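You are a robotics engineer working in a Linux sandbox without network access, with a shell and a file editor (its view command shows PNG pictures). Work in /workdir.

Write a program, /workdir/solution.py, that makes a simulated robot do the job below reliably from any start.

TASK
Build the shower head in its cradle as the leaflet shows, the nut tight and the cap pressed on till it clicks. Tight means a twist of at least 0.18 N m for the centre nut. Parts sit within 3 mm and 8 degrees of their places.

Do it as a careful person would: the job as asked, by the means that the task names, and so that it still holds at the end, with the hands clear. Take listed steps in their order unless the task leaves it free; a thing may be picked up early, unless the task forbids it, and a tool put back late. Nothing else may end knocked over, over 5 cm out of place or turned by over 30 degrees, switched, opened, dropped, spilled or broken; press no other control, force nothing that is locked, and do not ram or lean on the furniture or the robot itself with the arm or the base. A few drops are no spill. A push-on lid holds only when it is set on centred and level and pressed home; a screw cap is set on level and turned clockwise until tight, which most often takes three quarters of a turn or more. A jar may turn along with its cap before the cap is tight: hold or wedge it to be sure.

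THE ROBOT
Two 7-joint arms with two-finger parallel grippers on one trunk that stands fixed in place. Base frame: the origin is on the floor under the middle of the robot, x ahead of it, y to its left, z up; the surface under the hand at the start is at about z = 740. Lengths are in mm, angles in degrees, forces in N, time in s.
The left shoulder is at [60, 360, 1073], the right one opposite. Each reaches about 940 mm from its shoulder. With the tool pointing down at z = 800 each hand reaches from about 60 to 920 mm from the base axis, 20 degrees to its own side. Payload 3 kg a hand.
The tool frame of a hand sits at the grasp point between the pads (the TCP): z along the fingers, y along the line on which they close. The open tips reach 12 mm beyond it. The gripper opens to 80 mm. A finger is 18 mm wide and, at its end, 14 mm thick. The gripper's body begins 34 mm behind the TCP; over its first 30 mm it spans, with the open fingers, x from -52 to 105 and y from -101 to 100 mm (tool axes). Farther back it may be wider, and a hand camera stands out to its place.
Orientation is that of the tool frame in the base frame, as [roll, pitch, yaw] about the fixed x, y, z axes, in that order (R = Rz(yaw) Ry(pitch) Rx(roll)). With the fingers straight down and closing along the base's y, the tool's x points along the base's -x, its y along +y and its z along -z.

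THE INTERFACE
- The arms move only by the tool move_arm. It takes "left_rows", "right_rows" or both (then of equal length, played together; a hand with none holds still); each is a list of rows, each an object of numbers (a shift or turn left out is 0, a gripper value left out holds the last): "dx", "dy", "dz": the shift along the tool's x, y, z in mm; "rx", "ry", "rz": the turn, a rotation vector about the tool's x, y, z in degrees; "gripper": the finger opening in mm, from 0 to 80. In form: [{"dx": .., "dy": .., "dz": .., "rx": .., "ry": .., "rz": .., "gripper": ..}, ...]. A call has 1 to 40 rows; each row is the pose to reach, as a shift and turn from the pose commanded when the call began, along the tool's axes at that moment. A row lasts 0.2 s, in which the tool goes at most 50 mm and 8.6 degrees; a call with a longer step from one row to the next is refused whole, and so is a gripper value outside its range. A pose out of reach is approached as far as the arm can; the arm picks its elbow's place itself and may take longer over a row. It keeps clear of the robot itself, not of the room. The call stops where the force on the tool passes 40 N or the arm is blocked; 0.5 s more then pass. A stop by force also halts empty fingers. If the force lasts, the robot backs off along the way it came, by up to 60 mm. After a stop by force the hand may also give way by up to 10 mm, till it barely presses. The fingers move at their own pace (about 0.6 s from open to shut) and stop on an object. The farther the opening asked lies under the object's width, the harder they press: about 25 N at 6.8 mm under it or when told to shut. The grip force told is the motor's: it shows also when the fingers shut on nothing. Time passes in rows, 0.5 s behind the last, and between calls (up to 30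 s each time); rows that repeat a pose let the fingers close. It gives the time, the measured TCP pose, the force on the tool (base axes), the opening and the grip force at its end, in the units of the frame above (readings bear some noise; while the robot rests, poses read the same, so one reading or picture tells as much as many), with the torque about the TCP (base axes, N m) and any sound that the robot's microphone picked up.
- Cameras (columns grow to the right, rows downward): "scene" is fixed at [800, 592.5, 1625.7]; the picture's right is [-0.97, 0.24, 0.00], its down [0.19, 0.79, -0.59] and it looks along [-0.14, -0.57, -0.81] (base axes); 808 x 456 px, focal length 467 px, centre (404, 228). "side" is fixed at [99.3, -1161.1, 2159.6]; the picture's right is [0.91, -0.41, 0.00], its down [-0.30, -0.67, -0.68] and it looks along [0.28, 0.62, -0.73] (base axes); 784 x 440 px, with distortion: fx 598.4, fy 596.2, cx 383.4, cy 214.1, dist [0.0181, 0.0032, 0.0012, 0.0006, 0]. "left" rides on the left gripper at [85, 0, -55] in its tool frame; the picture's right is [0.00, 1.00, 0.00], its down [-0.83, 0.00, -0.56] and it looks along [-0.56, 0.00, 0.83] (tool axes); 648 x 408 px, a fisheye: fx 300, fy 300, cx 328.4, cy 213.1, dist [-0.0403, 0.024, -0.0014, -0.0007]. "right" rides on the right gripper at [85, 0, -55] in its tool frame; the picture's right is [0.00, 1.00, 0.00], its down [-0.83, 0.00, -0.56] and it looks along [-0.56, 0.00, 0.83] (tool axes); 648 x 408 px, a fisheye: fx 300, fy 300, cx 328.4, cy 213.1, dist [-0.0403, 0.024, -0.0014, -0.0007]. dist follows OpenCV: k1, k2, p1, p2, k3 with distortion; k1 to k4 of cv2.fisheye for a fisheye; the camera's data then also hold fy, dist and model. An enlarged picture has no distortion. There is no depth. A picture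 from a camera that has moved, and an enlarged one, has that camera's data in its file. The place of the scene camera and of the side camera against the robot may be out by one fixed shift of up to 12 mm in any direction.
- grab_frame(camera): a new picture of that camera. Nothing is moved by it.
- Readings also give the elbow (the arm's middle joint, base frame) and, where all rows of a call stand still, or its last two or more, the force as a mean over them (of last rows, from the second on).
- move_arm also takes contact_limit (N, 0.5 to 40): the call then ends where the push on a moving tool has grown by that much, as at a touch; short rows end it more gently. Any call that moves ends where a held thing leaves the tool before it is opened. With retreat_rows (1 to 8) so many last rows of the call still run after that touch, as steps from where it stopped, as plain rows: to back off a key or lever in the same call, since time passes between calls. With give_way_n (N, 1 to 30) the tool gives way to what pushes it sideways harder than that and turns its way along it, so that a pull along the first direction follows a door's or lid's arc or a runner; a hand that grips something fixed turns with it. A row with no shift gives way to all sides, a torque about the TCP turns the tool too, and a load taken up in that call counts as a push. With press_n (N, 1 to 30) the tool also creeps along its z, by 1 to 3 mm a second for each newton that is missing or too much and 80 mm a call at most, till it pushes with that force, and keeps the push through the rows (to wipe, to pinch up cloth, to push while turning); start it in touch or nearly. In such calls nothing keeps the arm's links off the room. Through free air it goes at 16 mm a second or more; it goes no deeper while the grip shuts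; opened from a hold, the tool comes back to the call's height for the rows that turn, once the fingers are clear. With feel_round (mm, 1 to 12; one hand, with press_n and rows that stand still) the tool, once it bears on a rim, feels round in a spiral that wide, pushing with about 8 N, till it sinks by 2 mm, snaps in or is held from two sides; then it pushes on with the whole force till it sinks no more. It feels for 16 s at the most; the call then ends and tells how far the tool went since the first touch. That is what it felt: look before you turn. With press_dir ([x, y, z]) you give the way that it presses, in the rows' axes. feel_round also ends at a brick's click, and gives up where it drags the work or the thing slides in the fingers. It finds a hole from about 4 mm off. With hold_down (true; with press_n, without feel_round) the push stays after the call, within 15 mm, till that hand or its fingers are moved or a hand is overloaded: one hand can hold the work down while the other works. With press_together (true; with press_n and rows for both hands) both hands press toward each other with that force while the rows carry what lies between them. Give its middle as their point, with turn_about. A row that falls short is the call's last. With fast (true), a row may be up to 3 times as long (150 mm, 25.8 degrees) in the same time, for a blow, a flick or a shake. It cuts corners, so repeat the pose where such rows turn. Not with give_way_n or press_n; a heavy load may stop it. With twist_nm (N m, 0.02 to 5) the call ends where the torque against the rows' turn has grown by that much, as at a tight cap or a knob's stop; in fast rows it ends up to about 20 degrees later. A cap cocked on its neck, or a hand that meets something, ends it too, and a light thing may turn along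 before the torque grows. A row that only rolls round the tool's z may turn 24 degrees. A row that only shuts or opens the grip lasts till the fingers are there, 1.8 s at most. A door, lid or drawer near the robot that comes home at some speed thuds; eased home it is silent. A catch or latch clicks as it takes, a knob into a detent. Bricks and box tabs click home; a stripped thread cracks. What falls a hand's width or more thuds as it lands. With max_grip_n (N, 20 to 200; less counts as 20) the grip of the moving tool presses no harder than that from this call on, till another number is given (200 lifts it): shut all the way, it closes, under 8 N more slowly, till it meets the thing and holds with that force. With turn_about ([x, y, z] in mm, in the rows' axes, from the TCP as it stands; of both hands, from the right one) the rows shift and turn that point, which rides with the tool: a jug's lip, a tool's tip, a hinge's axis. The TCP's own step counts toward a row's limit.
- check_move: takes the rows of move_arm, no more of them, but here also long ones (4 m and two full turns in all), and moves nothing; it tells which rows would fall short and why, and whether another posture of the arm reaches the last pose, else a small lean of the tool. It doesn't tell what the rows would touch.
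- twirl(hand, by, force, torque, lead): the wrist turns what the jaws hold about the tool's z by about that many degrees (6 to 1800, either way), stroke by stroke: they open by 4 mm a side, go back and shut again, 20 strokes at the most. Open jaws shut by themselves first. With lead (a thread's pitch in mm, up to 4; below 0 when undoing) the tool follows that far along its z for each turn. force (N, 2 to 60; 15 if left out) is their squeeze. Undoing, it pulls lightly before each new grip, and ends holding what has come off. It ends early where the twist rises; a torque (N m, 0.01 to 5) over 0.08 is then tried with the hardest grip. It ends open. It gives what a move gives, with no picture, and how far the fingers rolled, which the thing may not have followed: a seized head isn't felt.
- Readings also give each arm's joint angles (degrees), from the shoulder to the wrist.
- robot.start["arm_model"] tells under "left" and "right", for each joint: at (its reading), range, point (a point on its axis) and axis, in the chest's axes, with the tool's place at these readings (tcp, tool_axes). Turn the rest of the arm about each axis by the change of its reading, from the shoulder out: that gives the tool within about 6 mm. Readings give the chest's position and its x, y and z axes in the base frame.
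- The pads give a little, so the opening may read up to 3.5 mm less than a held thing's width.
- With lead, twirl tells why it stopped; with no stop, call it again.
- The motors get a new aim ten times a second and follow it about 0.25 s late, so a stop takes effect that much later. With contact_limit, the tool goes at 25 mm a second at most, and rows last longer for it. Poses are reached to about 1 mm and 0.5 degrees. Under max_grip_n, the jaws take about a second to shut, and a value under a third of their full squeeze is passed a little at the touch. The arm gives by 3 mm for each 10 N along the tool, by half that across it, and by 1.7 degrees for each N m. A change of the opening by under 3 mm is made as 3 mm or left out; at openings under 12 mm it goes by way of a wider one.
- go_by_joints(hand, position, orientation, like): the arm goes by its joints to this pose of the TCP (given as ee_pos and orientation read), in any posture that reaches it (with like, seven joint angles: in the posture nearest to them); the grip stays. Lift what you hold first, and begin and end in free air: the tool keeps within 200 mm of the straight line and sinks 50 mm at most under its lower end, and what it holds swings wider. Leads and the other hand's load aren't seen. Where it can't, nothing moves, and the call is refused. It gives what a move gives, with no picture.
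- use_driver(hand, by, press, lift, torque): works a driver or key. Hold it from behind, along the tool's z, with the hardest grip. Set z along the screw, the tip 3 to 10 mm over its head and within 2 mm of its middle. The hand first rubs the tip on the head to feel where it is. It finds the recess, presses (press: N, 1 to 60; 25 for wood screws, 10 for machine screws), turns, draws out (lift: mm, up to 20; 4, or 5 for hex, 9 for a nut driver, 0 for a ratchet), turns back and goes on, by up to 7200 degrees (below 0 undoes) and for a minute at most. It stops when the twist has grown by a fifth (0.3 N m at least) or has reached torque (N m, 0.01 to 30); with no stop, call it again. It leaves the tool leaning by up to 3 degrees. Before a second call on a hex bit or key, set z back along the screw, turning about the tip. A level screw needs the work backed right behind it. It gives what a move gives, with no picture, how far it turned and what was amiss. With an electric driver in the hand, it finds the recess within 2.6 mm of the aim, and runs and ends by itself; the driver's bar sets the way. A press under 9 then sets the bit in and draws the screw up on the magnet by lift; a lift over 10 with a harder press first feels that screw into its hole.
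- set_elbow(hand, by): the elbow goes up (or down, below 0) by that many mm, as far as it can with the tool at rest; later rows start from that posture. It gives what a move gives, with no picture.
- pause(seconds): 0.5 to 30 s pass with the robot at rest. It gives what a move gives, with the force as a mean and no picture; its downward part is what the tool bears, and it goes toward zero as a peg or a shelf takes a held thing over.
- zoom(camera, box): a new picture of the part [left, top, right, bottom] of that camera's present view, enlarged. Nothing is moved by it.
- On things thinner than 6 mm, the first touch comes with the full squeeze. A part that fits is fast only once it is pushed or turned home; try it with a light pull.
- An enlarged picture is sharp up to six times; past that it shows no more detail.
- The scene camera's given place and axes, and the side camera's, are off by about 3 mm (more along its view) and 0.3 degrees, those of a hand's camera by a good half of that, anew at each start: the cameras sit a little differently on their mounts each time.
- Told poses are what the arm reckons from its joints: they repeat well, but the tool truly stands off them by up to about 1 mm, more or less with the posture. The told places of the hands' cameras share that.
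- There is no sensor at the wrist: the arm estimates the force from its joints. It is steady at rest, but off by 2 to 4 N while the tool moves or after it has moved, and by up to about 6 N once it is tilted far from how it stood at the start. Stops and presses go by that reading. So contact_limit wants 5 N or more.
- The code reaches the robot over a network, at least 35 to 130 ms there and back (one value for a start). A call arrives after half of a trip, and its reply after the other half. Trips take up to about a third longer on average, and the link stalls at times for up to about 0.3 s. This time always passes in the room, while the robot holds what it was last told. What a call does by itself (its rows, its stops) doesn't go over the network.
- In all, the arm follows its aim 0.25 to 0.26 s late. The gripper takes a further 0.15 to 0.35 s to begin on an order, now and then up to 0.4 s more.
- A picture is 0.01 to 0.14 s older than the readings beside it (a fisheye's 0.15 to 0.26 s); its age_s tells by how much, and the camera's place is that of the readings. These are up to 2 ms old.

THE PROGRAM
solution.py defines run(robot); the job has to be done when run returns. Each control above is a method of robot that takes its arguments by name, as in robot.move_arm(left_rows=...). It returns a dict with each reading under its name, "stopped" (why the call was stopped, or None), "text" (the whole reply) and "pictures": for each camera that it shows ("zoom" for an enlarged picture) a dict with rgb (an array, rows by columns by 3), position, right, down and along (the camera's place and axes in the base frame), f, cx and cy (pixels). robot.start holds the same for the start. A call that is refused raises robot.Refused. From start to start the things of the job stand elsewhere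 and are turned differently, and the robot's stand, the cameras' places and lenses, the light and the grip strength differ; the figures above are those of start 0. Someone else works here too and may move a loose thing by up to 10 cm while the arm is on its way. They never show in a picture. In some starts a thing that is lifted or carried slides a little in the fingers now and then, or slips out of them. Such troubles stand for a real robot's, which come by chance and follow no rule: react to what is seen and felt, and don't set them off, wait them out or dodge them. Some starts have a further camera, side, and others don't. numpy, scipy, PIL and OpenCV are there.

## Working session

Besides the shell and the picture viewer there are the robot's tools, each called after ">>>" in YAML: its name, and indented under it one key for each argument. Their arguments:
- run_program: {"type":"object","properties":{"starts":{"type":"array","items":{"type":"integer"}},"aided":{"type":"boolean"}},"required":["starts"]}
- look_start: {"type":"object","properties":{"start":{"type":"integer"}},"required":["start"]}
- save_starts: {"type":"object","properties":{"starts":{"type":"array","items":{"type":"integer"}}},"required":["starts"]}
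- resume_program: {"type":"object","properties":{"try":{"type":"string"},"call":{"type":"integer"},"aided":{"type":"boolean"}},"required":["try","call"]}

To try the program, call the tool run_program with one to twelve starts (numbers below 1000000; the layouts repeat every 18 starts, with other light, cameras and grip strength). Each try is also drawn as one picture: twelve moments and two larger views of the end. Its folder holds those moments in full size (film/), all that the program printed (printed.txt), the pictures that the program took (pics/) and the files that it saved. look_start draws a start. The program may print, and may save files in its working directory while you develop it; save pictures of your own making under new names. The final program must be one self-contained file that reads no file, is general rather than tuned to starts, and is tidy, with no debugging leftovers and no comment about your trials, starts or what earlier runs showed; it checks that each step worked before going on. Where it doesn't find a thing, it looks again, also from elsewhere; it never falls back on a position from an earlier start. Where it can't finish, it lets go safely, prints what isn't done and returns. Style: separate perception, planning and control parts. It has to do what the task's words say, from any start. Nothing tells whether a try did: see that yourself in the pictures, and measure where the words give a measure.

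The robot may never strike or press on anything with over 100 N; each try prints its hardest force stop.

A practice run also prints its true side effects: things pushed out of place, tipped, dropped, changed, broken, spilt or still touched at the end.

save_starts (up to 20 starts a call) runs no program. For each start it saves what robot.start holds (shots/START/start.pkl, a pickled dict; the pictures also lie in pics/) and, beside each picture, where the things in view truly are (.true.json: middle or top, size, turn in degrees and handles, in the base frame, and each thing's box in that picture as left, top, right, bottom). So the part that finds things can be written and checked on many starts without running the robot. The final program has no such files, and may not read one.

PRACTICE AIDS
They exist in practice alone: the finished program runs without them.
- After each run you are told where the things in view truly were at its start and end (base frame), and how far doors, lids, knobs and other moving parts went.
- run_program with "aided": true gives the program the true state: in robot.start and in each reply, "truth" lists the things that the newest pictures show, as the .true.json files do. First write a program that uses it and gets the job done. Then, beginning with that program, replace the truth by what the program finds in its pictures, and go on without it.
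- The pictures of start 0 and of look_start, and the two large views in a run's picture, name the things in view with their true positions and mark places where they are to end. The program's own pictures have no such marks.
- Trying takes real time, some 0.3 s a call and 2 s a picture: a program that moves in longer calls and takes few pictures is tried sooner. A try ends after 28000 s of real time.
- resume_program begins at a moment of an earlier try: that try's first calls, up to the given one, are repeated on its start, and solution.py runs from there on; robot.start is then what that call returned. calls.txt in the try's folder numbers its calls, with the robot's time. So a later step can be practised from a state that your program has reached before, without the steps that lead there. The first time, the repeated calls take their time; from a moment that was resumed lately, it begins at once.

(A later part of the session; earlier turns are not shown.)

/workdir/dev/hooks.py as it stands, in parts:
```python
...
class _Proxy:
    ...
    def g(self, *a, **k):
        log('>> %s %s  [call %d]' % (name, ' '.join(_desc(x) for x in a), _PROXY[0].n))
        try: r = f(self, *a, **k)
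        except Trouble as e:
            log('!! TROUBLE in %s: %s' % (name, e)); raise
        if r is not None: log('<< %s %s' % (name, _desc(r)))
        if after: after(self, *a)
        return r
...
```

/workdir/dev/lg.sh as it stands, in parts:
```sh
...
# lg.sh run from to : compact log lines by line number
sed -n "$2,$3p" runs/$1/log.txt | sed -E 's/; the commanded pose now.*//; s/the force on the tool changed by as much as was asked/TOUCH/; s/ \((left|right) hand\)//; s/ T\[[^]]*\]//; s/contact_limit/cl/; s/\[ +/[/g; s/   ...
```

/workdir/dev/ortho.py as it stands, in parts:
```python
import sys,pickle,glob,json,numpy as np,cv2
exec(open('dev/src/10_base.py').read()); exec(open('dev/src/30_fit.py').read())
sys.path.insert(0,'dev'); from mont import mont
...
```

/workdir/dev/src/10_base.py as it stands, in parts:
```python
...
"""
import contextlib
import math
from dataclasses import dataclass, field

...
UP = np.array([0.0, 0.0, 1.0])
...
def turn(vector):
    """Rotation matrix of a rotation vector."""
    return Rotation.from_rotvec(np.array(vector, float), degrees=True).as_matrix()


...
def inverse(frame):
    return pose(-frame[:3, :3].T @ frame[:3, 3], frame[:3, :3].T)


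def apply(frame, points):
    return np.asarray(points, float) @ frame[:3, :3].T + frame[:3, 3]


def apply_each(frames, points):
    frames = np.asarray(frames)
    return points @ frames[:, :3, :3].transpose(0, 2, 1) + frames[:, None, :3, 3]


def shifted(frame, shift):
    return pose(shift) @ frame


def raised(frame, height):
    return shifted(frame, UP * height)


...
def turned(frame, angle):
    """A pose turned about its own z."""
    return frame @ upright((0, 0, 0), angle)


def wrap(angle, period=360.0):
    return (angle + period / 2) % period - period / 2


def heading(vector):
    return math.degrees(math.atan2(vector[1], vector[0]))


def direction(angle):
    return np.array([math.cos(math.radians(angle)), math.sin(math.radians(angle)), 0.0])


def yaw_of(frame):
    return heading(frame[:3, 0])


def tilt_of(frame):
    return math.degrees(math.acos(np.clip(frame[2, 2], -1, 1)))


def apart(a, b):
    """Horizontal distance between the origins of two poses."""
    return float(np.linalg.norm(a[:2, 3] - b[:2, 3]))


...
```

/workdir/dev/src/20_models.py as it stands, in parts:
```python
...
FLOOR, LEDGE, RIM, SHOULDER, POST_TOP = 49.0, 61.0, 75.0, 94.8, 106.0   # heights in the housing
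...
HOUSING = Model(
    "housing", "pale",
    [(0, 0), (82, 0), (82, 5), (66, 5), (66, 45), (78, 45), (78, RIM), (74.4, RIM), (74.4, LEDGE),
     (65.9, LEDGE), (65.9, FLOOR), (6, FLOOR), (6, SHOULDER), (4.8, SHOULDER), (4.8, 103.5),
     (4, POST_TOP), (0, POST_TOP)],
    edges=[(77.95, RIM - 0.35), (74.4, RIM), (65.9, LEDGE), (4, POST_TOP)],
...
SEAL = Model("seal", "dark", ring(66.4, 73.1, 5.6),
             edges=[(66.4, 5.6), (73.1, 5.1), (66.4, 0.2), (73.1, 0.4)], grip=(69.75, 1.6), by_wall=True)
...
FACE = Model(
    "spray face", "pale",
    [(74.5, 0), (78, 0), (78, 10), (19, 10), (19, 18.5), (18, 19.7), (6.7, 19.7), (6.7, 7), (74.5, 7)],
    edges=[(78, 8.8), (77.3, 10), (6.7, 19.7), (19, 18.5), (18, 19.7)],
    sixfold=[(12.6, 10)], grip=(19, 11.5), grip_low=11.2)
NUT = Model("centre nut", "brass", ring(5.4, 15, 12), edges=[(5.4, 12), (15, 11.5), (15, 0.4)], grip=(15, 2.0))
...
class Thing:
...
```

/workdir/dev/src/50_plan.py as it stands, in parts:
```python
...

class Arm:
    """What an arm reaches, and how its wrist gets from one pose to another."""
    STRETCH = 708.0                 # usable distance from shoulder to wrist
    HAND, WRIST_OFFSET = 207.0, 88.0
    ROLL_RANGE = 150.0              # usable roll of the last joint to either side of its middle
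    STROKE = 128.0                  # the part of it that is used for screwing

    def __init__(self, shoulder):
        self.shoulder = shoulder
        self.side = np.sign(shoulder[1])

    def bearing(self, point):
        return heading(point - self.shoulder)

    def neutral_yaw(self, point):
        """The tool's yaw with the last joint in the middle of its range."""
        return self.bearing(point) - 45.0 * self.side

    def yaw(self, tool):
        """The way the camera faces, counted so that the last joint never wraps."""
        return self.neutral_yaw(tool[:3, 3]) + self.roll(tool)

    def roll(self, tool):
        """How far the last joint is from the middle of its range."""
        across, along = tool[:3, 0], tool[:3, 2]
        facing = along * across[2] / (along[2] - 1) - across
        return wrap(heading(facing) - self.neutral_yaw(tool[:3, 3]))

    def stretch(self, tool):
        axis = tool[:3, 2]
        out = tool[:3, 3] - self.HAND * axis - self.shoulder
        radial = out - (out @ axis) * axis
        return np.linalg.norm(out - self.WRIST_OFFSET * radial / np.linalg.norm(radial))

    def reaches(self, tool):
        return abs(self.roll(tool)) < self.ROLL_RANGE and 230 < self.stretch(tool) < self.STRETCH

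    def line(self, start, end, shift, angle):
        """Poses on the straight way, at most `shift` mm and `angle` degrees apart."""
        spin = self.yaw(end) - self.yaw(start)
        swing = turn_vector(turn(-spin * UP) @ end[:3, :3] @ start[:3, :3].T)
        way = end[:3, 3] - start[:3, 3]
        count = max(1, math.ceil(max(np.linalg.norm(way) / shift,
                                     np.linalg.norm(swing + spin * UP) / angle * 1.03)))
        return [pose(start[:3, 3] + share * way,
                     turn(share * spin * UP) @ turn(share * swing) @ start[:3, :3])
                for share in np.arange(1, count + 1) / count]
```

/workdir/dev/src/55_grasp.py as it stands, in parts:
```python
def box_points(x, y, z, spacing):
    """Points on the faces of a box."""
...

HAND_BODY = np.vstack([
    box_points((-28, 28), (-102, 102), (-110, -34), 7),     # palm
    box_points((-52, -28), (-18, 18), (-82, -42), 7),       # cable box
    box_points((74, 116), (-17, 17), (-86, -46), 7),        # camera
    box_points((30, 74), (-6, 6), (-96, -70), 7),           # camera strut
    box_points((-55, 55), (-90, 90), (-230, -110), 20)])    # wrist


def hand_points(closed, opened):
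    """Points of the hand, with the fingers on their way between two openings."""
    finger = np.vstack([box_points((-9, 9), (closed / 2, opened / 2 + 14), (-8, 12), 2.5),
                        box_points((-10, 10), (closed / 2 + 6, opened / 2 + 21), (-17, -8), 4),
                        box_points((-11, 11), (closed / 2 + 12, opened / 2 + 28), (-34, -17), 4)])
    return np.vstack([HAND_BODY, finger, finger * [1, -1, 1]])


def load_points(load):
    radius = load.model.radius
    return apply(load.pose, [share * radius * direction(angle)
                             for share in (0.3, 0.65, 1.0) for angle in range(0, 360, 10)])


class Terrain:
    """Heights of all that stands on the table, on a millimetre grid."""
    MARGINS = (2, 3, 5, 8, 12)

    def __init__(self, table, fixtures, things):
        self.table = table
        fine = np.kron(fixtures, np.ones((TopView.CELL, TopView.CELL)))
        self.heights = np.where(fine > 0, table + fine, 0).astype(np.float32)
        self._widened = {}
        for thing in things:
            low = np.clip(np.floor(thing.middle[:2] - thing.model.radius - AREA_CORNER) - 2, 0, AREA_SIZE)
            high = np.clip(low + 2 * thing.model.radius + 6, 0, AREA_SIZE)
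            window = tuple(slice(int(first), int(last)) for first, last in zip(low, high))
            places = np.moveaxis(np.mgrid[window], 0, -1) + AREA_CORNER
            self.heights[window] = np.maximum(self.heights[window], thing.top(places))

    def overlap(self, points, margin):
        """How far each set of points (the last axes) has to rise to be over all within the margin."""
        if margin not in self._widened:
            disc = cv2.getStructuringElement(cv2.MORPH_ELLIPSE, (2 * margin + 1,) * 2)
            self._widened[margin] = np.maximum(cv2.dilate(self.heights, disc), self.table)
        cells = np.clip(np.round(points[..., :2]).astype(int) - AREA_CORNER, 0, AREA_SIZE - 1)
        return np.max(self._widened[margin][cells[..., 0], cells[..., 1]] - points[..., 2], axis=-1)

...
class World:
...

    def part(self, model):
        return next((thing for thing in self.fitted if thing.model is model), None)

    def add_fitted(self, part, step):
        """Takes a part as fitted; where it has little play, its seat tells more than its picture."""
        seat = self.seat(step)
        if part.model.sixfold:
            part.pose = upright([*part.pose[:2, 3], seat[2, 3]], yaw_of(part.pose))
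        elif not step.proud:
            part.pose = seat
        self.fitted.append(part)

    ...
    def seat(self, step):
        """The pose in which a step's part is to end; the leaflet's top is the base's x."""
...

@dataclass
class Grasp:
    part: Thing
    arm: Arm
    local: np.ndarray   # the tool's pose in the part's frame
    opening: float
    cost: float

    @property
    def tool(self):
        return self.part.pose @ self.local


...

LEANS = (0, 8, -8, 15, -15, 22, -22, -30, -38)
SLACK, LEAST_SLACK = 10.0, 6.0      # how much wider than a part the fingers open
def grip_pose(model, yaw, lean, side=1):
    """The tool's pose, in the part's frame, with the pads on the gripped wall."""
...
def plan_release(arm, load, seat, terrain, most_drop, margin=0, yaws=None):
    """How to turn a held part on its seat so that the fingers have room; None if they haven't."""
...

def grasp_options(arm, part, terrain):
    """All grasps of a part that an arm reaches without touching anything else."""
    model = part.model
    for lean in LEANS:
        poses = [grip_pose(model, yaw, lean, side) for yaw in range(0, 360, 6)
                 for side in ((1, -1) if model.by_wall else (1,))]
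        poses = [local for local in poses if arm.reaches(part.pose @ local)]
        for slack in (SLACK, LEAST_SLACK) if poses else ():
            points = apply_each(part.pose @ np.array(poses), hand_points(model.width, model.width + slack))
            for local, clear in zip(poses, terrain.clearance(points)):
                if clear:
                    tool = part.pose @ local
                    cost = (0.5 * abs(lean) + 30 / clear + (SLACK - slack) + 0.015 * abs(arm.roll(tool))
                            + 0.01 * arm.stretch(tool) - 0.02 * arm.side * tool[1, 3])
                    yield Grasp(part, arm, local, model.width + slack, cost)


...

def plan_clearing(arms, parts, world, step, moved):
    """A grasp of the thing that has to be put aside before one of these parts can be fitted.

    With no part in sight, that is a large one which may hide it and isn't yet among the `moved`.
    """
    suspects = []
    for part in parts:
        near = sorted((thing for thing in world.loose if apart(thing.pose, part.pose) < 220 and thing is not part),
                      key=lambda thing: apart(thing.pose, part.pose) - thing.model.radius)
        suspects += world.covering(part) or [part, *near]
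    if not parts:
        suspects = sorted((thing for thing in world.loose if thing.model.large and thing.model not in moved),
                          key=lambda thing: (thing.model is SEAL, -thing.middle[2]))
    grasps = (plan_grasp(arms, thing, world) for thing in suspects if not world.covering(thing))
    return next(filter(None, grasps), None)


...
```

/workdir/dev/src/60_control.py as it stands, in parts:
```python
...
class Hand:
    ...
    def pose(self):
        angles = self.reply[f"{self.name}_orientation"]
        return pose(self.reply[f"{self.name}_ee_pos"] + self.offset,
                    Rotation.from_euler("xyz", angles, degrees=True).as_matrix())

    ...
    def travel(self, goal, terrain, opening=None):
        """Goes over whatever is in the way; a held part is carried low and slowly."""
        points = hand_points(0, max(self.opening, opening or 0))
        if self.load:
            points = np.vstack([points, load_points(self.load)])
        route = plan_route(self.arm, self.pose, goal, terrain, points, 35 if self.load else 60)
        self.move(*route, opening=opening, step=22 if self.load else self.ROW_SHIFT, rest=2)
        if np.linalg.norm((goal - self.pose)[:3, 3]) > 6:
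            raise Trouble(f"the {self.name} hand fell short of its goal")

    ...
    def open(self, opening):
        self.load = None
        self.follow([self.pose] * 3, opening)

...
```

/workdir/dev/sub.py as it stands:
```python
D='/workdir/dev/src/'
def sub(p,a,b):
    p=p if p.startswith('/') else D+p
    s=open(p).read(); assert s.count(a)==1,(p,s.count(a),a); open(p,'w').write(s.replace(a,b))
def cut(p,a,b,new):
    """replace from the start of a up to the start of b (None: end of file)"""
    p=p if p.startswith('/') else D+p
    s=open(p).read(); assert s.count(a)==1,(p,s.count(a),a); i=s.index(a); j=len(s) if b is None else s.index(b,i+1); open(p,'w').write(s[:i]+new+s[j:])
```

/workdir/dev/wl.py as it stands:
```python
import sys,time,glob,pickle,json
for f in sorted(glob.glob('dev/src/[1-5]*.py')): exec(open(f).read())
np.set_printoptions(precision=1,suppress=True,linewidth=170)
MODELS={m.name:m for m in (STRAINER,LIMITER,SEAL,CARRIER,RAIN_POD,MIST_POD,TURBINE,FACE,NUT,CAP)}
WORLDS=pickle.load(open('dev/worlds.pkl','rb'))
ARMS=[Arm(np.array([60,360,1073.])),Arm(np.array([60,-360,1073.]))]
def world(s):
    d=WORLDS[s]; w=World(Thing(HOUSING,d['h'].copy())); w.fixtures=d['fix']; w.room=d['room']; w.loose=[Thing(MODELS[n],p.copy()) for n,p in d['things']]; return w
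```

```bash
cd /workdir; n=$(grep -n ">> tighten_nut" runs/019_start4/log.txt | cut -d: -f1); sed -n "$n,\$p" runs/019_start4/log.txt | grep -v -E " n=2 g=0| n=1 g= ->.*w=2[89]" | sed -E 's/; the commanded pose now.*//; s/ \((left|right) hand\)//; s/\[ +/[/g; s/  +/ /g' | cut -c1-260 | sed -n '38,110p'
```

```text
#449 t=776.4 L n=2 g= -> [648.5, -100.3, 853.9] [179.8, 0.2, -134.8] F[0.5, -0.4, -0.5] T[-0.03, -0.04, -0.18] w=40.1 gf=0.0 stops so far: 1, the hardest at 40 N
#451 t=778.8 L n=1 g= -> [648.5, -100.2, 853.8] [179.7, 0.2, -134.9] F[0.8, -0.6, -0.8] T[-0.05, -0.07, -0.2] w=28.6 gf=28.0 stops so far: 1, the hardest at 40 N
#452 t=783.7 L n=21 g= -> [649.2, -99.8, 853.1] [179.8, 0.3, 71.5] F[4.1, 1.3, -0.4] T[-0.1, 0.18, -0.15] w=28.4 gf=27.2 stops so far: 1, the hardest at 40 N
#453 t=787.3 L n=15 g= -> [649.0, -100.1, 853.0] [179.8, -0.3, -31.1] F[4.7, -1.5, 0.4] T[-0.05, -0.11, -0.15] w=28.4 gf=27.0 stops so far: 1, the hardest at 40 N
#454 t=789.1 L n=3 g=40.0 -> [649.3, -100.2, 852.8] [179.8, -0.3, -31.2] F[-0.5, 0.4, 0.3] T[0.05, -0.16, -0.18] w=40.5 gf=0.1 stops so far: 1, the hardest at 40 N
#455 t=793.7 L n=20 g= -> [645.9, -99.2, 852.8] [-179.9, -0.2, 124.6] F[0.3, 0.0, -0.3] T[-0.15, -0.03, -0.02] w=40.5 gf=0.0 stops so far: 1, the hardest at 40 N
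#456 t=797.3 L n=15 g= -> [648.7, -100.5, 853.0] [179.6, -0.1, -135.0] F[0.7, -0.7, -1.2] T[0.09, 0.05, -0.06] w=40.5 gf=0.0 stops so far: 1, the hardest at 40 N
>> nut_gap centre nut [call 456]
 fit135 #457 centre nut [648.9 -99.68 838.62] tilt 0.1 yaw -0.0 sup 0.96 n 130 (moved [0.27 -0.19 0.15])
<< nut_gap 4.159401982071699
#458 t=798.5 L n=2 g= -> [647.9, -99.5, 852.8] [-179.7, 0.3, -135.1] F[0.1, -0.4, -0.9] T[0.01, -0.11, -0.06] w=40.5 gf=0.0 stops so far: 1, the hardest at 40 N
#460 t=800.9 L n=1 g= -> [648.4, -99.7, 852.9] [-179.7, 0.3, -135.1] F[0.8, 0.9, -0.6] T[-0.13, -0.02, -0.03] w=29.1 gf=28.1 stops so far: 1, the hardest at 40 N
#461 t=805.8 L n=21 g= -> [649.1, -100.0, 852.3] [-179.6, 0.2, 71.2] F[3.4, -0.5, -1.5] T[0.11, -0.09, -0.03] w=29.1 gf=28.1 stops so far: 1, the hardest at 40 N
#462 t=809.4 L n=15 g= -> [649.1, -100.2, 851.9] [-179.8, 0.1, -31.2] F[3.4, 1.0, 0.1] T[-0.1, -0.09, -0.01] w=29.1 gf=28.2 stops so far: 1, the hardest at 40 N
#463 t=811.2 L n=3 g=40.0 -> [649.2, -100.1, 851.9] [-179.8, 0.1, -31.3] F[-0.6, 0.1, 0.1] T[-0.06, -0.13, -0.02] w=40.1 gf=0.1 stops so far: 1, the hardest at 40 N
#464 t=815.8 L n=20 g= -> [646.7, -101.4, 852.1] [-179.7, 0.0, 124.5] F[0.3, -1.3, 0.5] T[0.09, -0.04, -0.13] w=40.1 gf=0.0 stops so far: 1, the hardest at 40 N
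#465 t=819.4 L n=15 g= -> [648.6, -99.6, 851.4] [180.0, -0.1, -135.4] F[0.1, -0.8, -0.6] T[-0.04, -0.06, -0.05] w=40.1 gf=0.0 stops so far: 1, the hardest at 40 N
>> nut_gap centre nut [call 465]
 fit136 #466 centre nut [648.5 -99.57 837.37] tilt 0.0 yaw 0.0 sup 0.92 n 130 (moved [-0.4 0.11 -0.18])
<< nut_gap 2.90937348575369
#467 t=820.6 L n=2 g= -> [648.7, -99.6, 851.4] [-180.0, -0.1, -134.9] F[0.8, 0.1, -0.7] T[-0.09, -0.04, -0.03] w=40.1 gf=0.1 stops so far: 1, the hardest at 40 N
#469 t=823.0 L n=1 g= -> [648.4, -100.1, 852.1] [180.0, -0.1, -135.0] F[-1.3, 0.5, 1.0] T[0.04, -0.12, 0.03] w=28.6 gf=27.2 stops so far: 1, the hardest at 40 N
#470 t=827.8 L n=21 g= -> [649.0, -99.7, 851.3] [179.8, -0.4, 71.4] F[4.4, -0.8, -0.1] T[0.0, 0.07, -0.03] w=28.6 gf=27.2 stops so far: 1, the hardest at 40 N
#471 t=831.4 L n=15 g= -> [648.7, -100.0, 851.5] [180.0, -0.3, -30.9] F[7.9, -1.9, 0.4] T[-0.02, -0.1, -0.1] w=28.4 gf=26.9 stops so far: 1, the hardest at 40 N
#472 t=833.9 L n=3 g=40.0 -> [649.2, -100.1, 851.1] [-179.9, -0.3, -31.2] F[0.1, -0.1, 0.6] T[-0.04, -0.08, -0.14] w=40.5 gf=0.1 stops so far: 1, the hardest at 40 N
#473 t=838.5 L n=20 g= -> [645.5, -99.9, 850.3] [-179.5, -0.1, 124.4] F[0.2, 0.0, 0.8] T[-0.08, -0.07, -0.1] w=40.5 gf=0.1 stops so far: 1, the hardest at 40 N
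#474 t=842.0 L n=15 g= -> [648.6, -100.0, 850.9] [179.9, 0.2, -134.9] F[-0.7, -0.9, -1.0] T[0.01, -0.17, -0.08] w=40.5 gf=0.1 stops so far: 1, the hardest at 40 N
>> nut_gap centre nut [call 474]
 fit137 #475 centre nut [648.63 -99.74 836.04] tilt 0.0 yaw 0.0 sup 0.87 n 130 (moved [0.13 -0.16 -0.26])
<< nut_gap 1.578241006733947
>> nut_gap centre nut [call 475]
 fit138 #476 centre nut [648.6 -99.82 836.15] tilt 0.0 yaw -0.0 sup 0.87 n 130 (moved [-0.03 -0.08 0.11])
<< nut_gap 1.6858126238046225
#477 t=846.7 L n=18 g= -> [648.1, -100.4, 850.2] [179.9, -0.2, 94.0] F[0.1, -0.8, 0.3] T[-0.04, 0.02, -0.07] w=40.5 gf=0.1 stops so far: 1, the hardest at 40 N
#478 t=849.9 R n=13 g=0.0 -> [590.3, -264.3, 957.2] [179.8, 57.7, -110.0] F[0.6, -0.8, -2.2] T[0.39, -0.13, 0.16] w=0.0 gf=4.6 stops so far: 1, the hardest at 40 N
#479 t=851.5 R n=5 g= -> [610.2, -206.6, 848.7] [-179.8, 58.1, -109.9] F[0.1, -0.3, -3.7] T[0.4, -0.2, 0.2] w=0.0 gf=4.5 stops so far: 1, the hardest at 40 N
#480 t=853.1 R n=5 g= -> [624.5, -169.4, 843.9] [-179.8, 58.0, -109.9] F[0.8, 0.0, -2.6] T[0.49, -0.23, 0.05] w=0.0 gf=4.2 stops so far: 1, the hardest at 40 N
#481 t=854.1 R n=10 g= {'press_n': 15, 'hold_down': True, 'press_dir': [0.848, 0.0, 0.53]} -> [624.4, -169.3, 840.1] [-179.8, 58.1, -109.9] F[0.8, 0.8, -1.6] T[0.44, -0.14, 0.11] w=0.0 gf=0.1 stops so far: 2, the hardest at 40 N | stopped in row 2: the force o
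#483 t=856.5 L n=1 g= -> [648.8, -99.9, 850.7] [179.9, -0.2, 94.2] F[2.8, 1.0, -0.6] T[-0.22, -0.19, -0.17] w=28.7 gf=27.9 stops so far: 2, the hardest at 40 N
#484 t=857.7 L n=3 g= -> [648.8, -99.9, 850.7] [180.0, -0.2, 86.1] F[2.3, -0.3, 1.0] T[0.02, -0.07, -0.17] w=28.7 gf=27.8 stops so far: 2, the hardest at 40 N
#485 t=858.9 L n=3 g= -> [648.7, -99.9, 850.6] [-179.9, -0.2, 78.1] F[3.3, -1.7, -1.5] T[0.03, 0.02, -0.15] w=28.7 gf=27.9 stops so far: 2, the hardest at 40 N
#486 t=860.1 L n=3 g= -> [648.7, -99.9, 850.6] [-179.8, -0.2, 70.3] F[2.7, 0.6, -1.7] T[-0.1, 0.0, -0.12] w=28.7 gf=27.6 stops so far: 2, the hardest at 40 N
#487 t=861.3 L n=3 g= -> [648.5, -100.7, 850.6] [179.8, -0.3, 62.0] F[1.4, 2.2, 0.4] T[-0.07, 0.19, -0.15] w=28.6 gf=26.9 stops so far: 2, the hardest at 40 N
#488 t=862.7 L n=3 g= -> [648.3, -100.7, 850.6] [179.8, -0.3, 54.2] F[2.1, -1.0, -0.4] T[-0.07, 0.06, -0.03] w=28.6 gf=26.4 stops so far: 2, the hardest at 40 N
#489 t=863.9 L n=3 g= -> [648.2, -100.7, 850.6] [179.8, -0.3, 46.0] F[0.9, 0.6, -0.4] T[0.2, 0.14, -0.17] w=28.6 gf=27.2 stops so far: 2, the hardest at 40 N
#490 t=865.3 L n=3 g=40.0 -> [648.2, -100.7, 850.6] [179.8, -0.3, 46.0] F[0.9, -0.5, -0.9] T[0.15, 0.07, -0.16] w=40.5 gf=0.1 stops so far: 2, the hardest at 40 N
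#491 t=867.5 L n=8 g= -> [648.2, -100.5, 850.7] [-180.0, 0.0, 94.3] F[-0.4, -0.5, -0.5] T[-0.01, -0.06, -0.05] w=40.5 gf=0.0 stops so far: 2, the hardest at 40 N
#493 t=869.9 L n=1 g= -> [648.7, -99.9, 850.6] [-180.0, 0.0, 94.1] F[2.5, 0.1, -0.6] T[0.03, -0.05, -0.02] w=28.9 gf=28.3 stops so far: 2, the hardest at 40 N
#494 t=871.1 L n=3 g= -> [648.7, -99.9, 850.6] [-179.8, 0.0, 86.1] F[3.3, -1.7, -1.0] T[0.09, 0.03, 0.06] w=28.9 gf=28.3 stops so far: 2, the hardest at 40 N
#495 t=872.3 L n=3 g= -> [648.6, -99.9, 850.6] [-179.8, -0.1, 78.3] F[3.7, -0.1, 0.7] T[-0.05, -0.02, -0.14] w=28.9 gf=28.6 stops so far: 2, the hardest at 40 N
#496 t=873.5 L n=3 g= -> [648.6, -99.9, 850.6] [-179.7, -0.1, 70.2] F[2.9, 0.0, -1.0] T[0.07, -0.03, -0.06] w=28.9 gf=28.0 stops so far: 2, the hardest at 40 N
#497 t=874.7 L n=3 g= -> [648.9, -100.5, 850.6] [-179.7, -0.1, 62.0] F[3.9, -0.6, -0.7] T[0.0, -0.01, -0.1] w=28.9 gf=28.0 stops so far: 2, the hardest at 40 N
#498 t=875.9 L n=3 g= -> [648.9, -100.5, 850.5] [-179.8, 0.0, 54.0] F[1.3, 2.3, 0.5] T[-0.01, -0.09, 0.04] w=28.9 gf=27.5 stops so far: 2, the hardest at 40 N
#499 t=877.1 L n=3 g= -> [648.8, -100.5, 850.5] [-179.8, -0.1, 46.1] F[4.7, 0.0, -0.6] T[-0.05, 0.15, -0.07] w=28.9 gf=28.5 stops so far: 2, the hardest at 40 N
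#500 t=879.1 L n=3 g=40.0 -> [648.9, -100.4, 850.5] [-179.8, -0.1, 46.0] F[0.3, 0.3, -0.5] T[-0.11, 0.11, -0.15] w=40.0 gf=0.1 stops so far: 2, the hardest at 40 N
#501 t=881.4 L n=8 g= -> [647.3, -101.0, 850.1] [179.8, -0.3, 94.2] F[1.6, -1.0, -0.2] T[0.1, 0.13, -0.12] w=40.0 gf=0.1 stops so far: 2, the hardest at 40 N
#503 t=884.3 L n=1 g= -> [648.8, -100.1, 850.3] [-179.9, -0.1, 94.3] F[5.9, -0.2, -0.6] T[-0.04, 0.16, -0.19] w=29.1 gf=25.3 stops so far: 2, the hardest at 40 N
#504 t=885.5 L n=3 g= -> [648.8, -100.1, 850.3] [-179.9, -0.1, 86.3] F[4.8, -2.1, -0.3] T[0.01, 0.07, -0.06] w=29.1 gf=25.1 stops so far: 2, the hardest at 40 N
#505 t=886.7 L n=3 g= -> [648.8, -100.1, 850.2] [-179.8, -0.1, 78.5] F[5.3, -1.2, -0.6] T[0.02, 0.11, -0.04] w=29.1 gf=24.9 stops so far: 2, the hardest at 40 N
#506 t=887.9 L n=3 g= -> [648.7, -100.1, 850.1] [179.8, -0.2, 70.2] F[6.3, 0.4, -1.6] T[-0.06, 0.17, -0.16] w=29.1 gf=25.3 stops so far: 2, the hardest at 40 N
#507 t=889.1 L n=3 g= -> [648.7, -100.1, 850.1] [179.8, -0.3, 62.4] F[5.5, -0.1, 0.2] T[0.05, 0.15, -0.01] w=29.1 gf=24.9 stops so far: 2, the hardest at 40 N
#508 t=890.3 L n=3 g= -> [648.7, -100.1, 850.1] [179.9, -0.3, 54.5] F[4.5, 0.0, 0.6] T[-0.06, 0.17, -0.15] w=29.1 gf=25.1 stops so far: 2, the hardest at 40 N
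#509 t=891.5 L n=3 g= -> [648.7, -100.1, 850.0] [180.0, -0.2, 46.1] F[1.9, 4.1, 0.1] T[-0.17, -0.24, 0.0] w=29.1 gf=24.9 stops so far: 2, the hardest at 40 N
#510 t=893.5 L n=3 g=40.0 -> [648.7, -100.1, 850.0] [180.0, -0.2, 46.0] F[-0.1, 0.4, -0.3] T[-0.15, -0.18, 0.0] w=40.0 gf=0.2 stops so far: 2, the hardest at 40 N
#511 t=895.7 L n=8 g= -> [646.8, -101.9, 849.7] [179.9, 0.2, 94.3] F[-0.2, -1.2, -0.4] T[-0.02, 0.02, -0.16] w=40.0 gf=0.2 stops so far: 2, the hardest at 40 N
#513 t=898.3 L n=1 g= -> [649.0, -100.8, 849.9] [179.8, 0.2, 94.4] F[4.1, -0.4, -1.2] T[-0.04, -0.01, -0.05] w=28.4 gf=27.5 stops so far: 2, the hardest at 40 N
#514 t=899.5 L n=3 g= -> [648.8, -100.8, 849.9] [179.7, 0.2, 86.4] F[4.2, -0.6, -1.6] T[0.11, 0.07, -0.09] w=28.4 gf=27.8 stops so far: 2, the hardest at 40 N
#515 t=900.7 L n=3 g= -> [648.6, -100.8, 849.9] [179.9, 0.5, 78.4] F[4.0, -0.5, -0.1] T[0.1, -0.18, -0.16] w=28.4 gf=27.7 stops so far: 2, the hardest at 40 N
#516 t=901.9 L n=3 g= -> [648.2, -100.6, 849.8] [179.8, 0.4, 70.4] F[4.2, 0.9, -0.3] T[-0.12, -0.22, -0.04] w=28.4 gf=27.5 stops so far: 2, the hardest at 40 N
#517 t=903.2 L n=3 g= -> [648.0, -100.6, 849.8] [179.9, 0.4, 62.4] F[3.3, -1.2, -1.5] T[0.06, -0.34, -0.09] w=28.4 gf=27.4 stops so far: 2, the hardest at 40 N
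#518 t=904.4 L n=3 g= -> [647.9, -100.5, 849.8] [179.9, 0.3, 54.0] F[3.3, -1.5, -0.7] T[-0.05, -0.2, -0.15] w=28.4 gf=27.4 stops so far: 2, the hardest at 40 N
#519 t=905.6 L n=3 g= -> [647.7, -100.4, 849.7] [179.8, 0.2, 46.1] F[4.3, 0.2, -1.1] T[-0.02, -0.13, -0.1] w=28.4 gf=27.4 stops so far: 2, the hardest at 40 N
#520 t=907.6 L n=3 g=40.0 -> [647.7, -100.4, 849.8] [179.8, 0.3, 46.1] F[0.0, 0.1, -1.1] T[0.0, -0.11, -0.1] w=40.5 gf=0.1 stops so far: 2, the hardest at 40 N
```

```bash
cd /workdir; grep -h -E "hold_down" runs/01[79]_start*/log.txt runs/018*/log.txt | sed -E 's/\{.*\}//' | cut -c1-420; grep -n -m1 -B6 -A6 "stops so far: 1" runs/019_start4/log.txt | cut -c1-330; python3 - <<'E'
import json
print(open('/workdir/runs/019_start4/calls.txt').read().split('\n')[481][:300])
E
```

```text
#539 t=939.7 R  n=10 g=  -> [626.4, -71.9, 839.3] [-179.9, 58.7, -109.9] F[-1.1, -1.0, 14.5] T[0.24, -0.14, -0.08] w=0.0 gf=19.4 
#561 t=985.2 R  n=10 g=  -> [626.6, -21.8, 838.8] [-179.8, 58.4, -109.9] F[-0.6, 0.3, 16.0] T[-0.13, -0.03, -0.02] w=0.0 gf=16.5 
#412 t=762.0 R  n=10 g=  -> [626.4, -70.2, 839.8] [-179.4, 58.7, -109.5] F[-2.6, -3.1, 15.8] T[0.35, -0.04, 0.02] w=0.0 gf=21.0 
#483 t=847.8 R  n=10 g=  -> [625.9, -70.2, 839.5] [-179.7, 58.5, -109.8] F[3.9, 1.2, 16.4] T[-0.04, 0.48, 0.24] w=0.3 gf=0.1 
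#481 t=854.1 R  n=10 g=  -> [624.4, -169.3, 840.1] [-179.8, 58.1, -109.9] F[0.8, 0.8, -1.6] T[0.44, -0.14, 0.11] w=0.0 gf=0.1 stops so far: 2, the hardest at 40 N | stopped in row 2 (right hand): the force on the tool passed its limit at 40 N (the readings are from after the stop); the commanded pose is now the measured one
#400 t=713.2 R  n=10 g=  -> [625.3, -120.9, 839.3] [-179.6, 58.7, -109.8] F[0.5, -1.8, 13.8] T[-0.14, 0.13, -0.02] w=0.0 gf=25.8 
547-#341 t=564.8 R  n=25 g=48.0  -> [432.6, -424.8, 859.1] [-179.7, -0.1, -120.1] F[-0.3, -0.3, -1.4] T[0.07, -0.1, 0.06] w=47.8 gf=0.1 
548-   fit110 #342 spray face [ 432.34 -425.1   739.89] tilt 0.3 yaw -0.1 sup 0.92 n 526 (moved [1.07 0.03 0.04])
549-#343 t=566.7 R  n=5 g=  -> [432.7, -424.6, 791.3] [179.9, 0.0, -120.2] F[-1.5, -1.8, -0.9] T[0.12, -0.14, -0.12] w=47.8 gf=0.1 
550-#344 t=569.1 R  n=9 g= {'contact_limit': 7.0} -> [432.4, -425.0, 763.2] [-180.0, 0.4, -120.2] F[0.0, 0.9, 0.1] T[0.13, -0.17, -0.06] w=47.9 gf=0.4 
551-#345 t=571.5 R  n=2 g=0.0 {'max_grip_n': 30.0} -> [432.0, -425.0, 763.2] [-179.9, 0.2, -119.9] F[-0.2, 1.2, 2.8] T[-0.1, -0.21, -0.08] w=0.0 gf=5.4 
552-#346 t=572.4 R  n=1 g=  -> [432.0, -425.0, 763.2] [-179.9, 0.2, -119.9] F[-0.2, 1.2, 2.6] T[-0.07, -0.2, -0.06] w=0.0 gf=5.4 
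553:#347 t=574.3 R  n=3 g=48.0  -> [431.6, -424.5, 763.1] [179.9, 0.2, -119.9] F[-1.6, -1.5, -1.9] T[0.26, -0.35, 0.01] w=44.9 gf=0.4 stops so far: 1, the hardest at 40 N | stopped in row 1 (right hand): the force on the tool passed its limit at 40 N (the readings are from after the stop); the commanded pose is now the measured 
554-!! TROUBLE in take: the fingers didn't close on the spray face
555->> let_go   [call 347]
556-#348 t=577.0 R  n=10 g=  -> [430.8, -425.0, 899.7] [180.0, 0.2, -119.9] F[1.8, -1.5, -1.4] T[0.1, -0.02, 0.01] w=44.9 gf=0.1 stops so far: 1, the hardest at 40 N
557->> inspect spray face  [call 348]
558-#349 t=583.0 R  n=25 g=80.0  -> [652.2, -121.2, 915.0] [-179.8, 0.2, -86.3] F[-0.5, -0.4, -0.9] T[0.15, -0.25, 0.02] w=79.7 gf=0.1 stops so far: 1, the hardest at 40 N
559-   fit111 #350 housing [649.98 -99.37 739.75] tilt 0.0 yaw 0.0 sup 0.88 n 60 (moved [-0.4   0.29  0.09])
482 855.7 s move_arm
```

```bash
cd /workdir/dev; cp -r src old/src_019; cat > /tmp/e.py <<'E'
from sub import *
sub('10_base.py','''def heading(vector):
    return math.degrees(math.atan2(vector[1], vector[0]))
''','''def unit(vectors):
    return vectors / np.linalg.norm(vectors, axis=-1, keepdims=True)


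def heading(vectors):
    return np.degrees(np.arctan2(vectors[..., 1], vectors[..., 0]))
''')
sub('10_base.py','import contextlib\n','import contextlib\nimport functools\n')
cut('50_plan.py','class Arm:','    def line(','''class Arm:
    """What an arm reaches, and how its wrist gets from one pose to another.

    Where a method takes `tools`, that is one tool pose or an array of them.
    """
    STRETCH = 710.0                 # usable distance from shoulder to wrist
    HAND, WRIST_OFFSET = 207.0, 88.0
    FOREARM_RADIUS = 70.0
    ROLL_RANGE = 150.0              # usable roll of the last joint to either side of its middle
    STROKE = 128.0                  # the part of it that is used for screwing

    def __init__(self, shoulder):
        self.shoulder = shoulder
        self.side = np.sign(shoulder[1])

    def neutral_yaw(self, points):
        """The tool's yaw with the last joint in the middle of its range."""
        return heading(points - self.shoulder) - 45.0 * self.side

    def yaw(self, tools):
        """The way the camera faces, counted so that the last joint never wraps."""
        return self.neutral_yaw(tools[..., :3, 3]) + self.roll(tools)

    def roll(self, tools):
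        """How far the last joint is from the middle of its range."""
        across, along = tools[..., :3, 0], tools[..., :3, 2]
        facing = along * across[..., 2:] / (along[..., 2:] - 1) - across
        return wrap(heading(facing) - self.neutral_yaw(tools[..., :3, 3]))

    def wrist(self, tools):
        """The middle of the wrist and the axis of its hinge."""
        axis = tools[..., :3, 2]
        end = tools[..., :3, 3] - self.HAND * axis
        hinge = unit(np.cross(axis, end - self.shoulder))
        return end - self.WRIST_OFFSET * np.cross(hinge, axis), hinge

    def stretch(self, tools):
        return np.linalg.norm(self.wrist(tools)[0] - self.shoulder, axis=-1)

    def reaches(self, tools):
        stretch = self.stretch(tools)
        return (np.abs(self.roll(tools)) < self.ROLL_RANGE) & (stretch > 230) & (stretch < self.STRETCH)

    def forearm_gap(self, tools, point):
        """How far the wrist and the forearm stay from a point."""
        wrist, hinge = self.wrist(tools)
        back = unit(self.shoulder - wrist)
        core = [wrist + 60 * hinge, wrist - 60 * hinge, *(wrist + length * back for length in range(0, 300, 30))]
        return np.linalg.norm(np.array(core) - point, axis=-1).min(axis=0) - self.FOREARM_RADIUS

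''')
cut('55_grasp.py','HAND_BODY = ','def hand_points','''HAND_BODY = np.vstack([
    box_points((-24, 24), (-102, 102), (-75, -34), 7),      # palm
    box_points((-32, 32), (-102, 102), (-125, -75), 12),
    box_points((-52, -24), (-18, 18), (-82, -42), 7),       # cable box
    box_points((74, 116), (-17, 17), (-86, -46), 7),        # camera
    box_points((30, 74), (-6, 6), (-96, -70), 7),           # camera strut
    box_points((-55, 55), (-80, 80), (-250, -110), 20)])    # wrist


''')
cut('55_grasp.py','def load_points','class Terrain','''def underside(thing):
    """Points on the underside of a part."""
    model = thing.model
    return apply(thing.pose, [radius * direction(angle) for angle in range(0, 360, 4)
                              for radius in np.linspace(model.bore, model.radius, 2 if model.by_wall else 4)])


''')
sub('60_control.py','load_points(self.load)','underside(self.load)')
sub('55_grasp.py','''        self._widened = {}
        for thing in things:''','''        self._widened = {}
        self._housings = [apply(thing.pose, 30 * UP) for thing in things if thing.model is HOUSING]
        for thing in things:''')
sub('55_grasp.py','''    def overlap(self, points, margin):''','''    def admits(self, arm, tools):
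        """Which tool poses the arm reaches with its forearm clear of a ball round the housing."""
        admitted = arm.reaches(tools)
        for centre in self._housings:
            admitted &= arm.forearm_gap(tools, centre) > 95
        return admitted

    def overlap(self, points, margin):''')
sub('55_grasp.py','''    def part(self, model):''','''    def lasting_terrain(self):
        """What will be in the way to the end: the fixtures and the closed housing."""
        return Terrain(self.table, self.fixtures, [self.housing, Thing(FACE, raised(self.housing.pose, RIM))])

    def part(self, model):''')
sub('55_grasp.py','''LEANS = (0''','''@dataclass
class Rake:
    start: np.ndarray   # the seal's pose round the part
    way: np.ndarray     # the seal's shift from there
    end: np.ndarray     # the part's pose after it
    cost: float


LEANS = (0''')
cut('55_grasp.py','def grasp_options','def plan_clearing','''@functools.cache
def grip_poses(model, lean):
    return np.array([grip_pose(model, yaw, lean, side) for yaw in range(0, 360, 6)
                     for side in ((1, -1) if model.by_wall else (1,))])


def grasp_options(arms, part, terrain):
    """All grasps of a part that the arms reach without touching anything else, the upright ones first."""
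    model = part.model
    for lean, arm in itertools.product(LEANS, arms):
        poses = grip_poses(model, lean)
        poses = poses[terrain.admits(arm, part.pose @ poses)]
        tools = part.pose @ poses
        costs = (0.5 * abs(lean) + 0.015 * np.abs(arm.roll(tools)) + 0.01 * arm.stretch(tools)
                 - 0.02 * arm.side * tools[:, 1, 3])
        for slack in (SLACK, LEAST_SLACK):
            clearances = terrain.clearance(apply_each(tools, hand_points(model.width, model.width + slack)))
            for local, cost, clearance in zip(poses, costs, clearances):
                if clearance:
                    yield Grasp(part, arm, local, model.width + slack, clearance,
                                cost + 30 / clearance + SLACK - slack)


def plan_grasp(arms, part, world, purpose=None):
    """The best grasp of a part.

    `purpose` plans, for an arm and its load, what is then done with the part, or gives None.
    """
    options = sorted(grasp_options(arms, part, world.terrain(without=[part])), key=lambda grasp: grasp.cost)
    if purpose is None:
        return options[0] if options else None
    best, least, plans = None, np.inf, {}
    for grasp in options:
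        if grasp.cost >= least:
            break
        load = Thing(part.model, inverse(grasp.local))
        spin = round(yaw_of(grasp.local)) % 60 if part.model.sixfold else 0
        key = (grasp.arm, spin, *np.round(load.pose[:3, 3]))
        if key not in plans:
            plans[key] = purpose(grasp.arm, load)
        if plans[key] and grasp.cost + plans[key].cost < least:
            best, least = grasp, grasp.cost + plans[key].cost
    return best


def fitting(step, world):
    """The purpose of putting a part into its place."""
    terrain = world.terrain(without=[thing for thing in world.loose if world.is_in_housing(thing)])

    def purpose(arm, load):
        if step.model is NUT and abs(load.pose[2, 2]) < 0.999:      # the wrist has to turn it
            return None
        return plan_release(arm, load, world.seat(step), terrain, step.drop, margin=1)
    return purpose


def easy_grasp(arms, part, terrain):
    """A grasp that has room to spare, even if the part lies a little farther off than it seems."""
    farther = Thing(part.model, shifted(part.pose, (3, 0, 0)))
    return next((grasp for grasp in grasp_options(arms, farther, terrain) if grasp.clearance >= 5), None)


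def rake_poses(part, angle, grip_bearing):
    """Poses of the seal round a part that is to be drawn toward `angle`, with its low side behind the part."""
    poses, across = [], direction(angle + 90)
    for slant, aside in ((8, 0), (14, 0), (20, 0), (8, 20), (8, -20), (14, 25), (14, -25), (8, 40), (8, -40)):
        gap = SEAL.bore * math.cos(math.radians(slant)) - part.model.radius - 10
        rise = 1.2 + SEAL.radius * math.sin(math.radians(slant))
        slanted = pose(part.pose[:3, 3] + gap * direction(angle + aside) + rise * UP, turn(-slant * across))
        poses += [turned(slanted, angle + spin - grip_bearing) for spin in (0, 30, -30, 60, -60, 90, -90)]
    return np.array(poses)


def raking(arms, part, world):
    """The purpose of drawing a part with the seal to where the fingers get at it."""
    terrain = world.terrain(without=[part, *(thing for thing in world.loose if thing.model is SEAL)])
    lasting = world.lasting_terrain()

    @functools.cache
    def outcome(angle, length):
        end = Thing(part.model, shifted(part.pose, length * direction(angle)))
        grasp = easy_grasp(arms, end, lasting)
        crowding = 60 / max(terrain.clearance(underside(end) + UP), 1)
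        return end.pose, grasp.cost + crowding - 0.05 * length if grasp else np.inf

    def purpose(arm, load):
        to_tool = inverse(load.pose)
        points = np.vstack([apply(to_tool, hand_points(SEAL.width, SEAL.width)), underside(Thing(SEAL, pose()))])
        rakes = []
        for angle in range(0, 360, 15):
            starts = rake_poses(part, angle, heading(to_tool[:3, 3]))
            for length in range(0, 140, 8):
                way = length * direction(angle)
                starts = starts[terrain.admits(arm, shifted(starts, way) @ to_tool)]
                starts = starts[terrain.overlap(apply_each(shifted(starts, way), points), 5) < -0.8]
                if not len(starts) or terrain.overlap(underside(part) + way + UP, 2) > 0:
                    break
                if length > 30 and length % 16 == 0:
                    rakes.append(Rake(starts[0], way, *outcome(angle, length - 10)))
        return min((rake for rake in rakes if rake.cost < np.inf), key=lambda rake: rake.cost, default=None)
    return purpose


''')
sub('10_base.py','import functools\n','import functools\nimport itertools\n')
sub('55_grasp.py','''    opening: float
    cost: float''','''    opening: float
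    clearance: float
    cost: float''')
sub('55_grasp.py','''    def add_fitted(self''','''    def is_in_housing(self, thing):
        return apart(thing.pose, self.housing.pose) < HOUSING.radius

    def add_fitted(self''')
sub('10_base.py','''    frames = np.asarray(frames)
''','''    frames = np.reshape(frames, (-1, 4, 4))
''')
E
python3 /tmp/e.py; cd ..; cat > dev/trake.py <<'E'
exec(open('dev/wl.py').read())
for s in map(int,sys.argv[1:]):
    w=world(s); t0=time.time(); L=w.lasting_terrain()
    hard=[t for t in w.loose if not t.model.large and not easy_grasp(ARMS,t,L)]
    seal=[t for t in w.loose if t.model is SEAL][0]
    print(s,'H',w.housing.pose[:2,3],'%.1fs'%(time.time()-t0))
    for p in hard:
        t0=time.time(); pu=raking(ARMS,p,w); g=plan_grasp(ARMS,seal,w,pu); anyg=next(grasp_options(ARMS,p,L),None)
        print('    ',p.model.name,p.pose[:2,3],'direct',anyg and anyg.clearance,end=' ')
        if g:
            r=pu(g.arm,Thing(SEAL,inverse(g.local))); tool=r.start@g.local
            print('LR'[int(g.arm.side<0)],'gcost %.0f'%g.cost,'way',r.way[:2],'tilt %.0f'%tilt_of(r.start),'end',r.end[:2,3],'cost %.0f'%r.cost,'tool',tool[:3,3],'%.0fs'%(time.time()-t0)); p.pose=r.end
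        else: print('NO RAKE','%.0fs'%(time.time()-t0))
E
(python3 dev/trake.py 0 1 2 3 4 5 6 7 8 9 > /tmp/a.txt &  python3 dev/trake.py 10 11 12 13 14 15 16 17 > /tmp/b.txt; wait); cat /tmp/a.txt /tmp/b.txt
```

```text
Traceback (most recent call last):
  File "/tmp/e.py", line 1, in <module>
    from sub import *
ModuleNotFoundError: No module named 'sub'
Traceback (most recent call last):
  File "/workdir/dev/trake.py", line 3, in <module>
    w=world(s); t0=time.time(); L=w.lasting_terrain()
                                  ^^^^^^^^^^^^^^^^^
AttributeError: 'World' object has no attribute 'lasting_terrain'
Traceback (most recent call last):
  File "/workdir/dev/trake.py", line 3, in <module>
    w=world(s); t0=time.time(); L=w.lasting_terrain()
                                  ^^^^^^^^^^^^^^^^^
AttributeError: 'World' object has no attribute 'lasting_terrain'
```

```bash
cd /workdir; PYTHONPATH=dev python3 /tmp/e.py; (python3 dev/trake.py 0 1 2 3 4 5 6 7 8 9 > /tmp/a.txt &  python3 dev/trake.py 10 11 12 13 14 15 16 17 > /tmp/b.txt; wait); cat /tmp/a.txt /tmp/b.txt
```

```text
0 H [650.   0.] 0.4s
1 H [650.   0.] 0.4s
     flow limiter [862.  55.] direct None NO RAKE 3s
     rain pod [784.   8.] direct None L gcost 3 way [12.4 46.4] tilt 14 end [793.8  44.7] cost 18 tool [790.6 101.4 786.7] 5s
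2 H [650.  50.] 1.0s
3 H [650.   0.] 0.3s
4 H [ 650. -100.] 0.3s
5 H [650.   0.] 0.4s
     mist pod [852. -37.] direct 12.0 NO RAKE 3s
6 H [ 650. -100.] 0.3s
     turbine [ 932. -351.] direct None R gcost 14 way [ -33.1 -123.6] tilt 14 end [ 901.5 -465. ] cost 11 tool [ 846.  -352.9  772.8] 4s
7 H [650.   0.] 0.3s
8 H [650. 100.] 0.3s
9 H [650. -50.] 0.4s
10 H [ 650. -100.] 0.4s
     flow limiter [867. -30.] direct None NO RAKE 3s
11 H [650.   0.] 0.3s
12 H [750.   0.] 0.6s
     rain pod [880. -48.] direct None R gcost 31 way [ -0. -96.] tilt 14 end [ 880. -134.] cost 24 tool [ 897.1 -148.5  791.4] 3s
13 H [650.  50.] 0.4s
     strainer [782.  20.] direct None NO RAKE 4s
14 H [650. 100.] 0.6s
15 H [ 700. -100.] 0.4s
     mist pod [ 825. -127.] direct None R gcost 10 way [ -0. -96.] tilt 8 end [ 825. -213.] cost 7 tool [ 817.  -216.9  773.2] 4s
     centre nut [820. -38.] direct None L gcost 17 way [-16.6  61.8] tilt 14 end [806.   14.2] cost 24 tool [810.3  62.6 791. ] 5s
16 H [700. -50.] 0.4s
     flow limiter [858.  29.] direct None L gcost 9 way [-12.4  46.4] tilt 14 end [848.2  65.7] cost 25 tool [764.8  74.8 781.2] 4s
     mist pod [831. -55.] direct None R gcost 16 way [ 24.  -41.6] tilt 20 end [850.  -87.9] cost 22 tool [ 845.9 -150.6  800.3] 3s
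17 H [700. -50.] 0.3s
     flow limiter [830. -23.] direct None NO RAKE 3s
```

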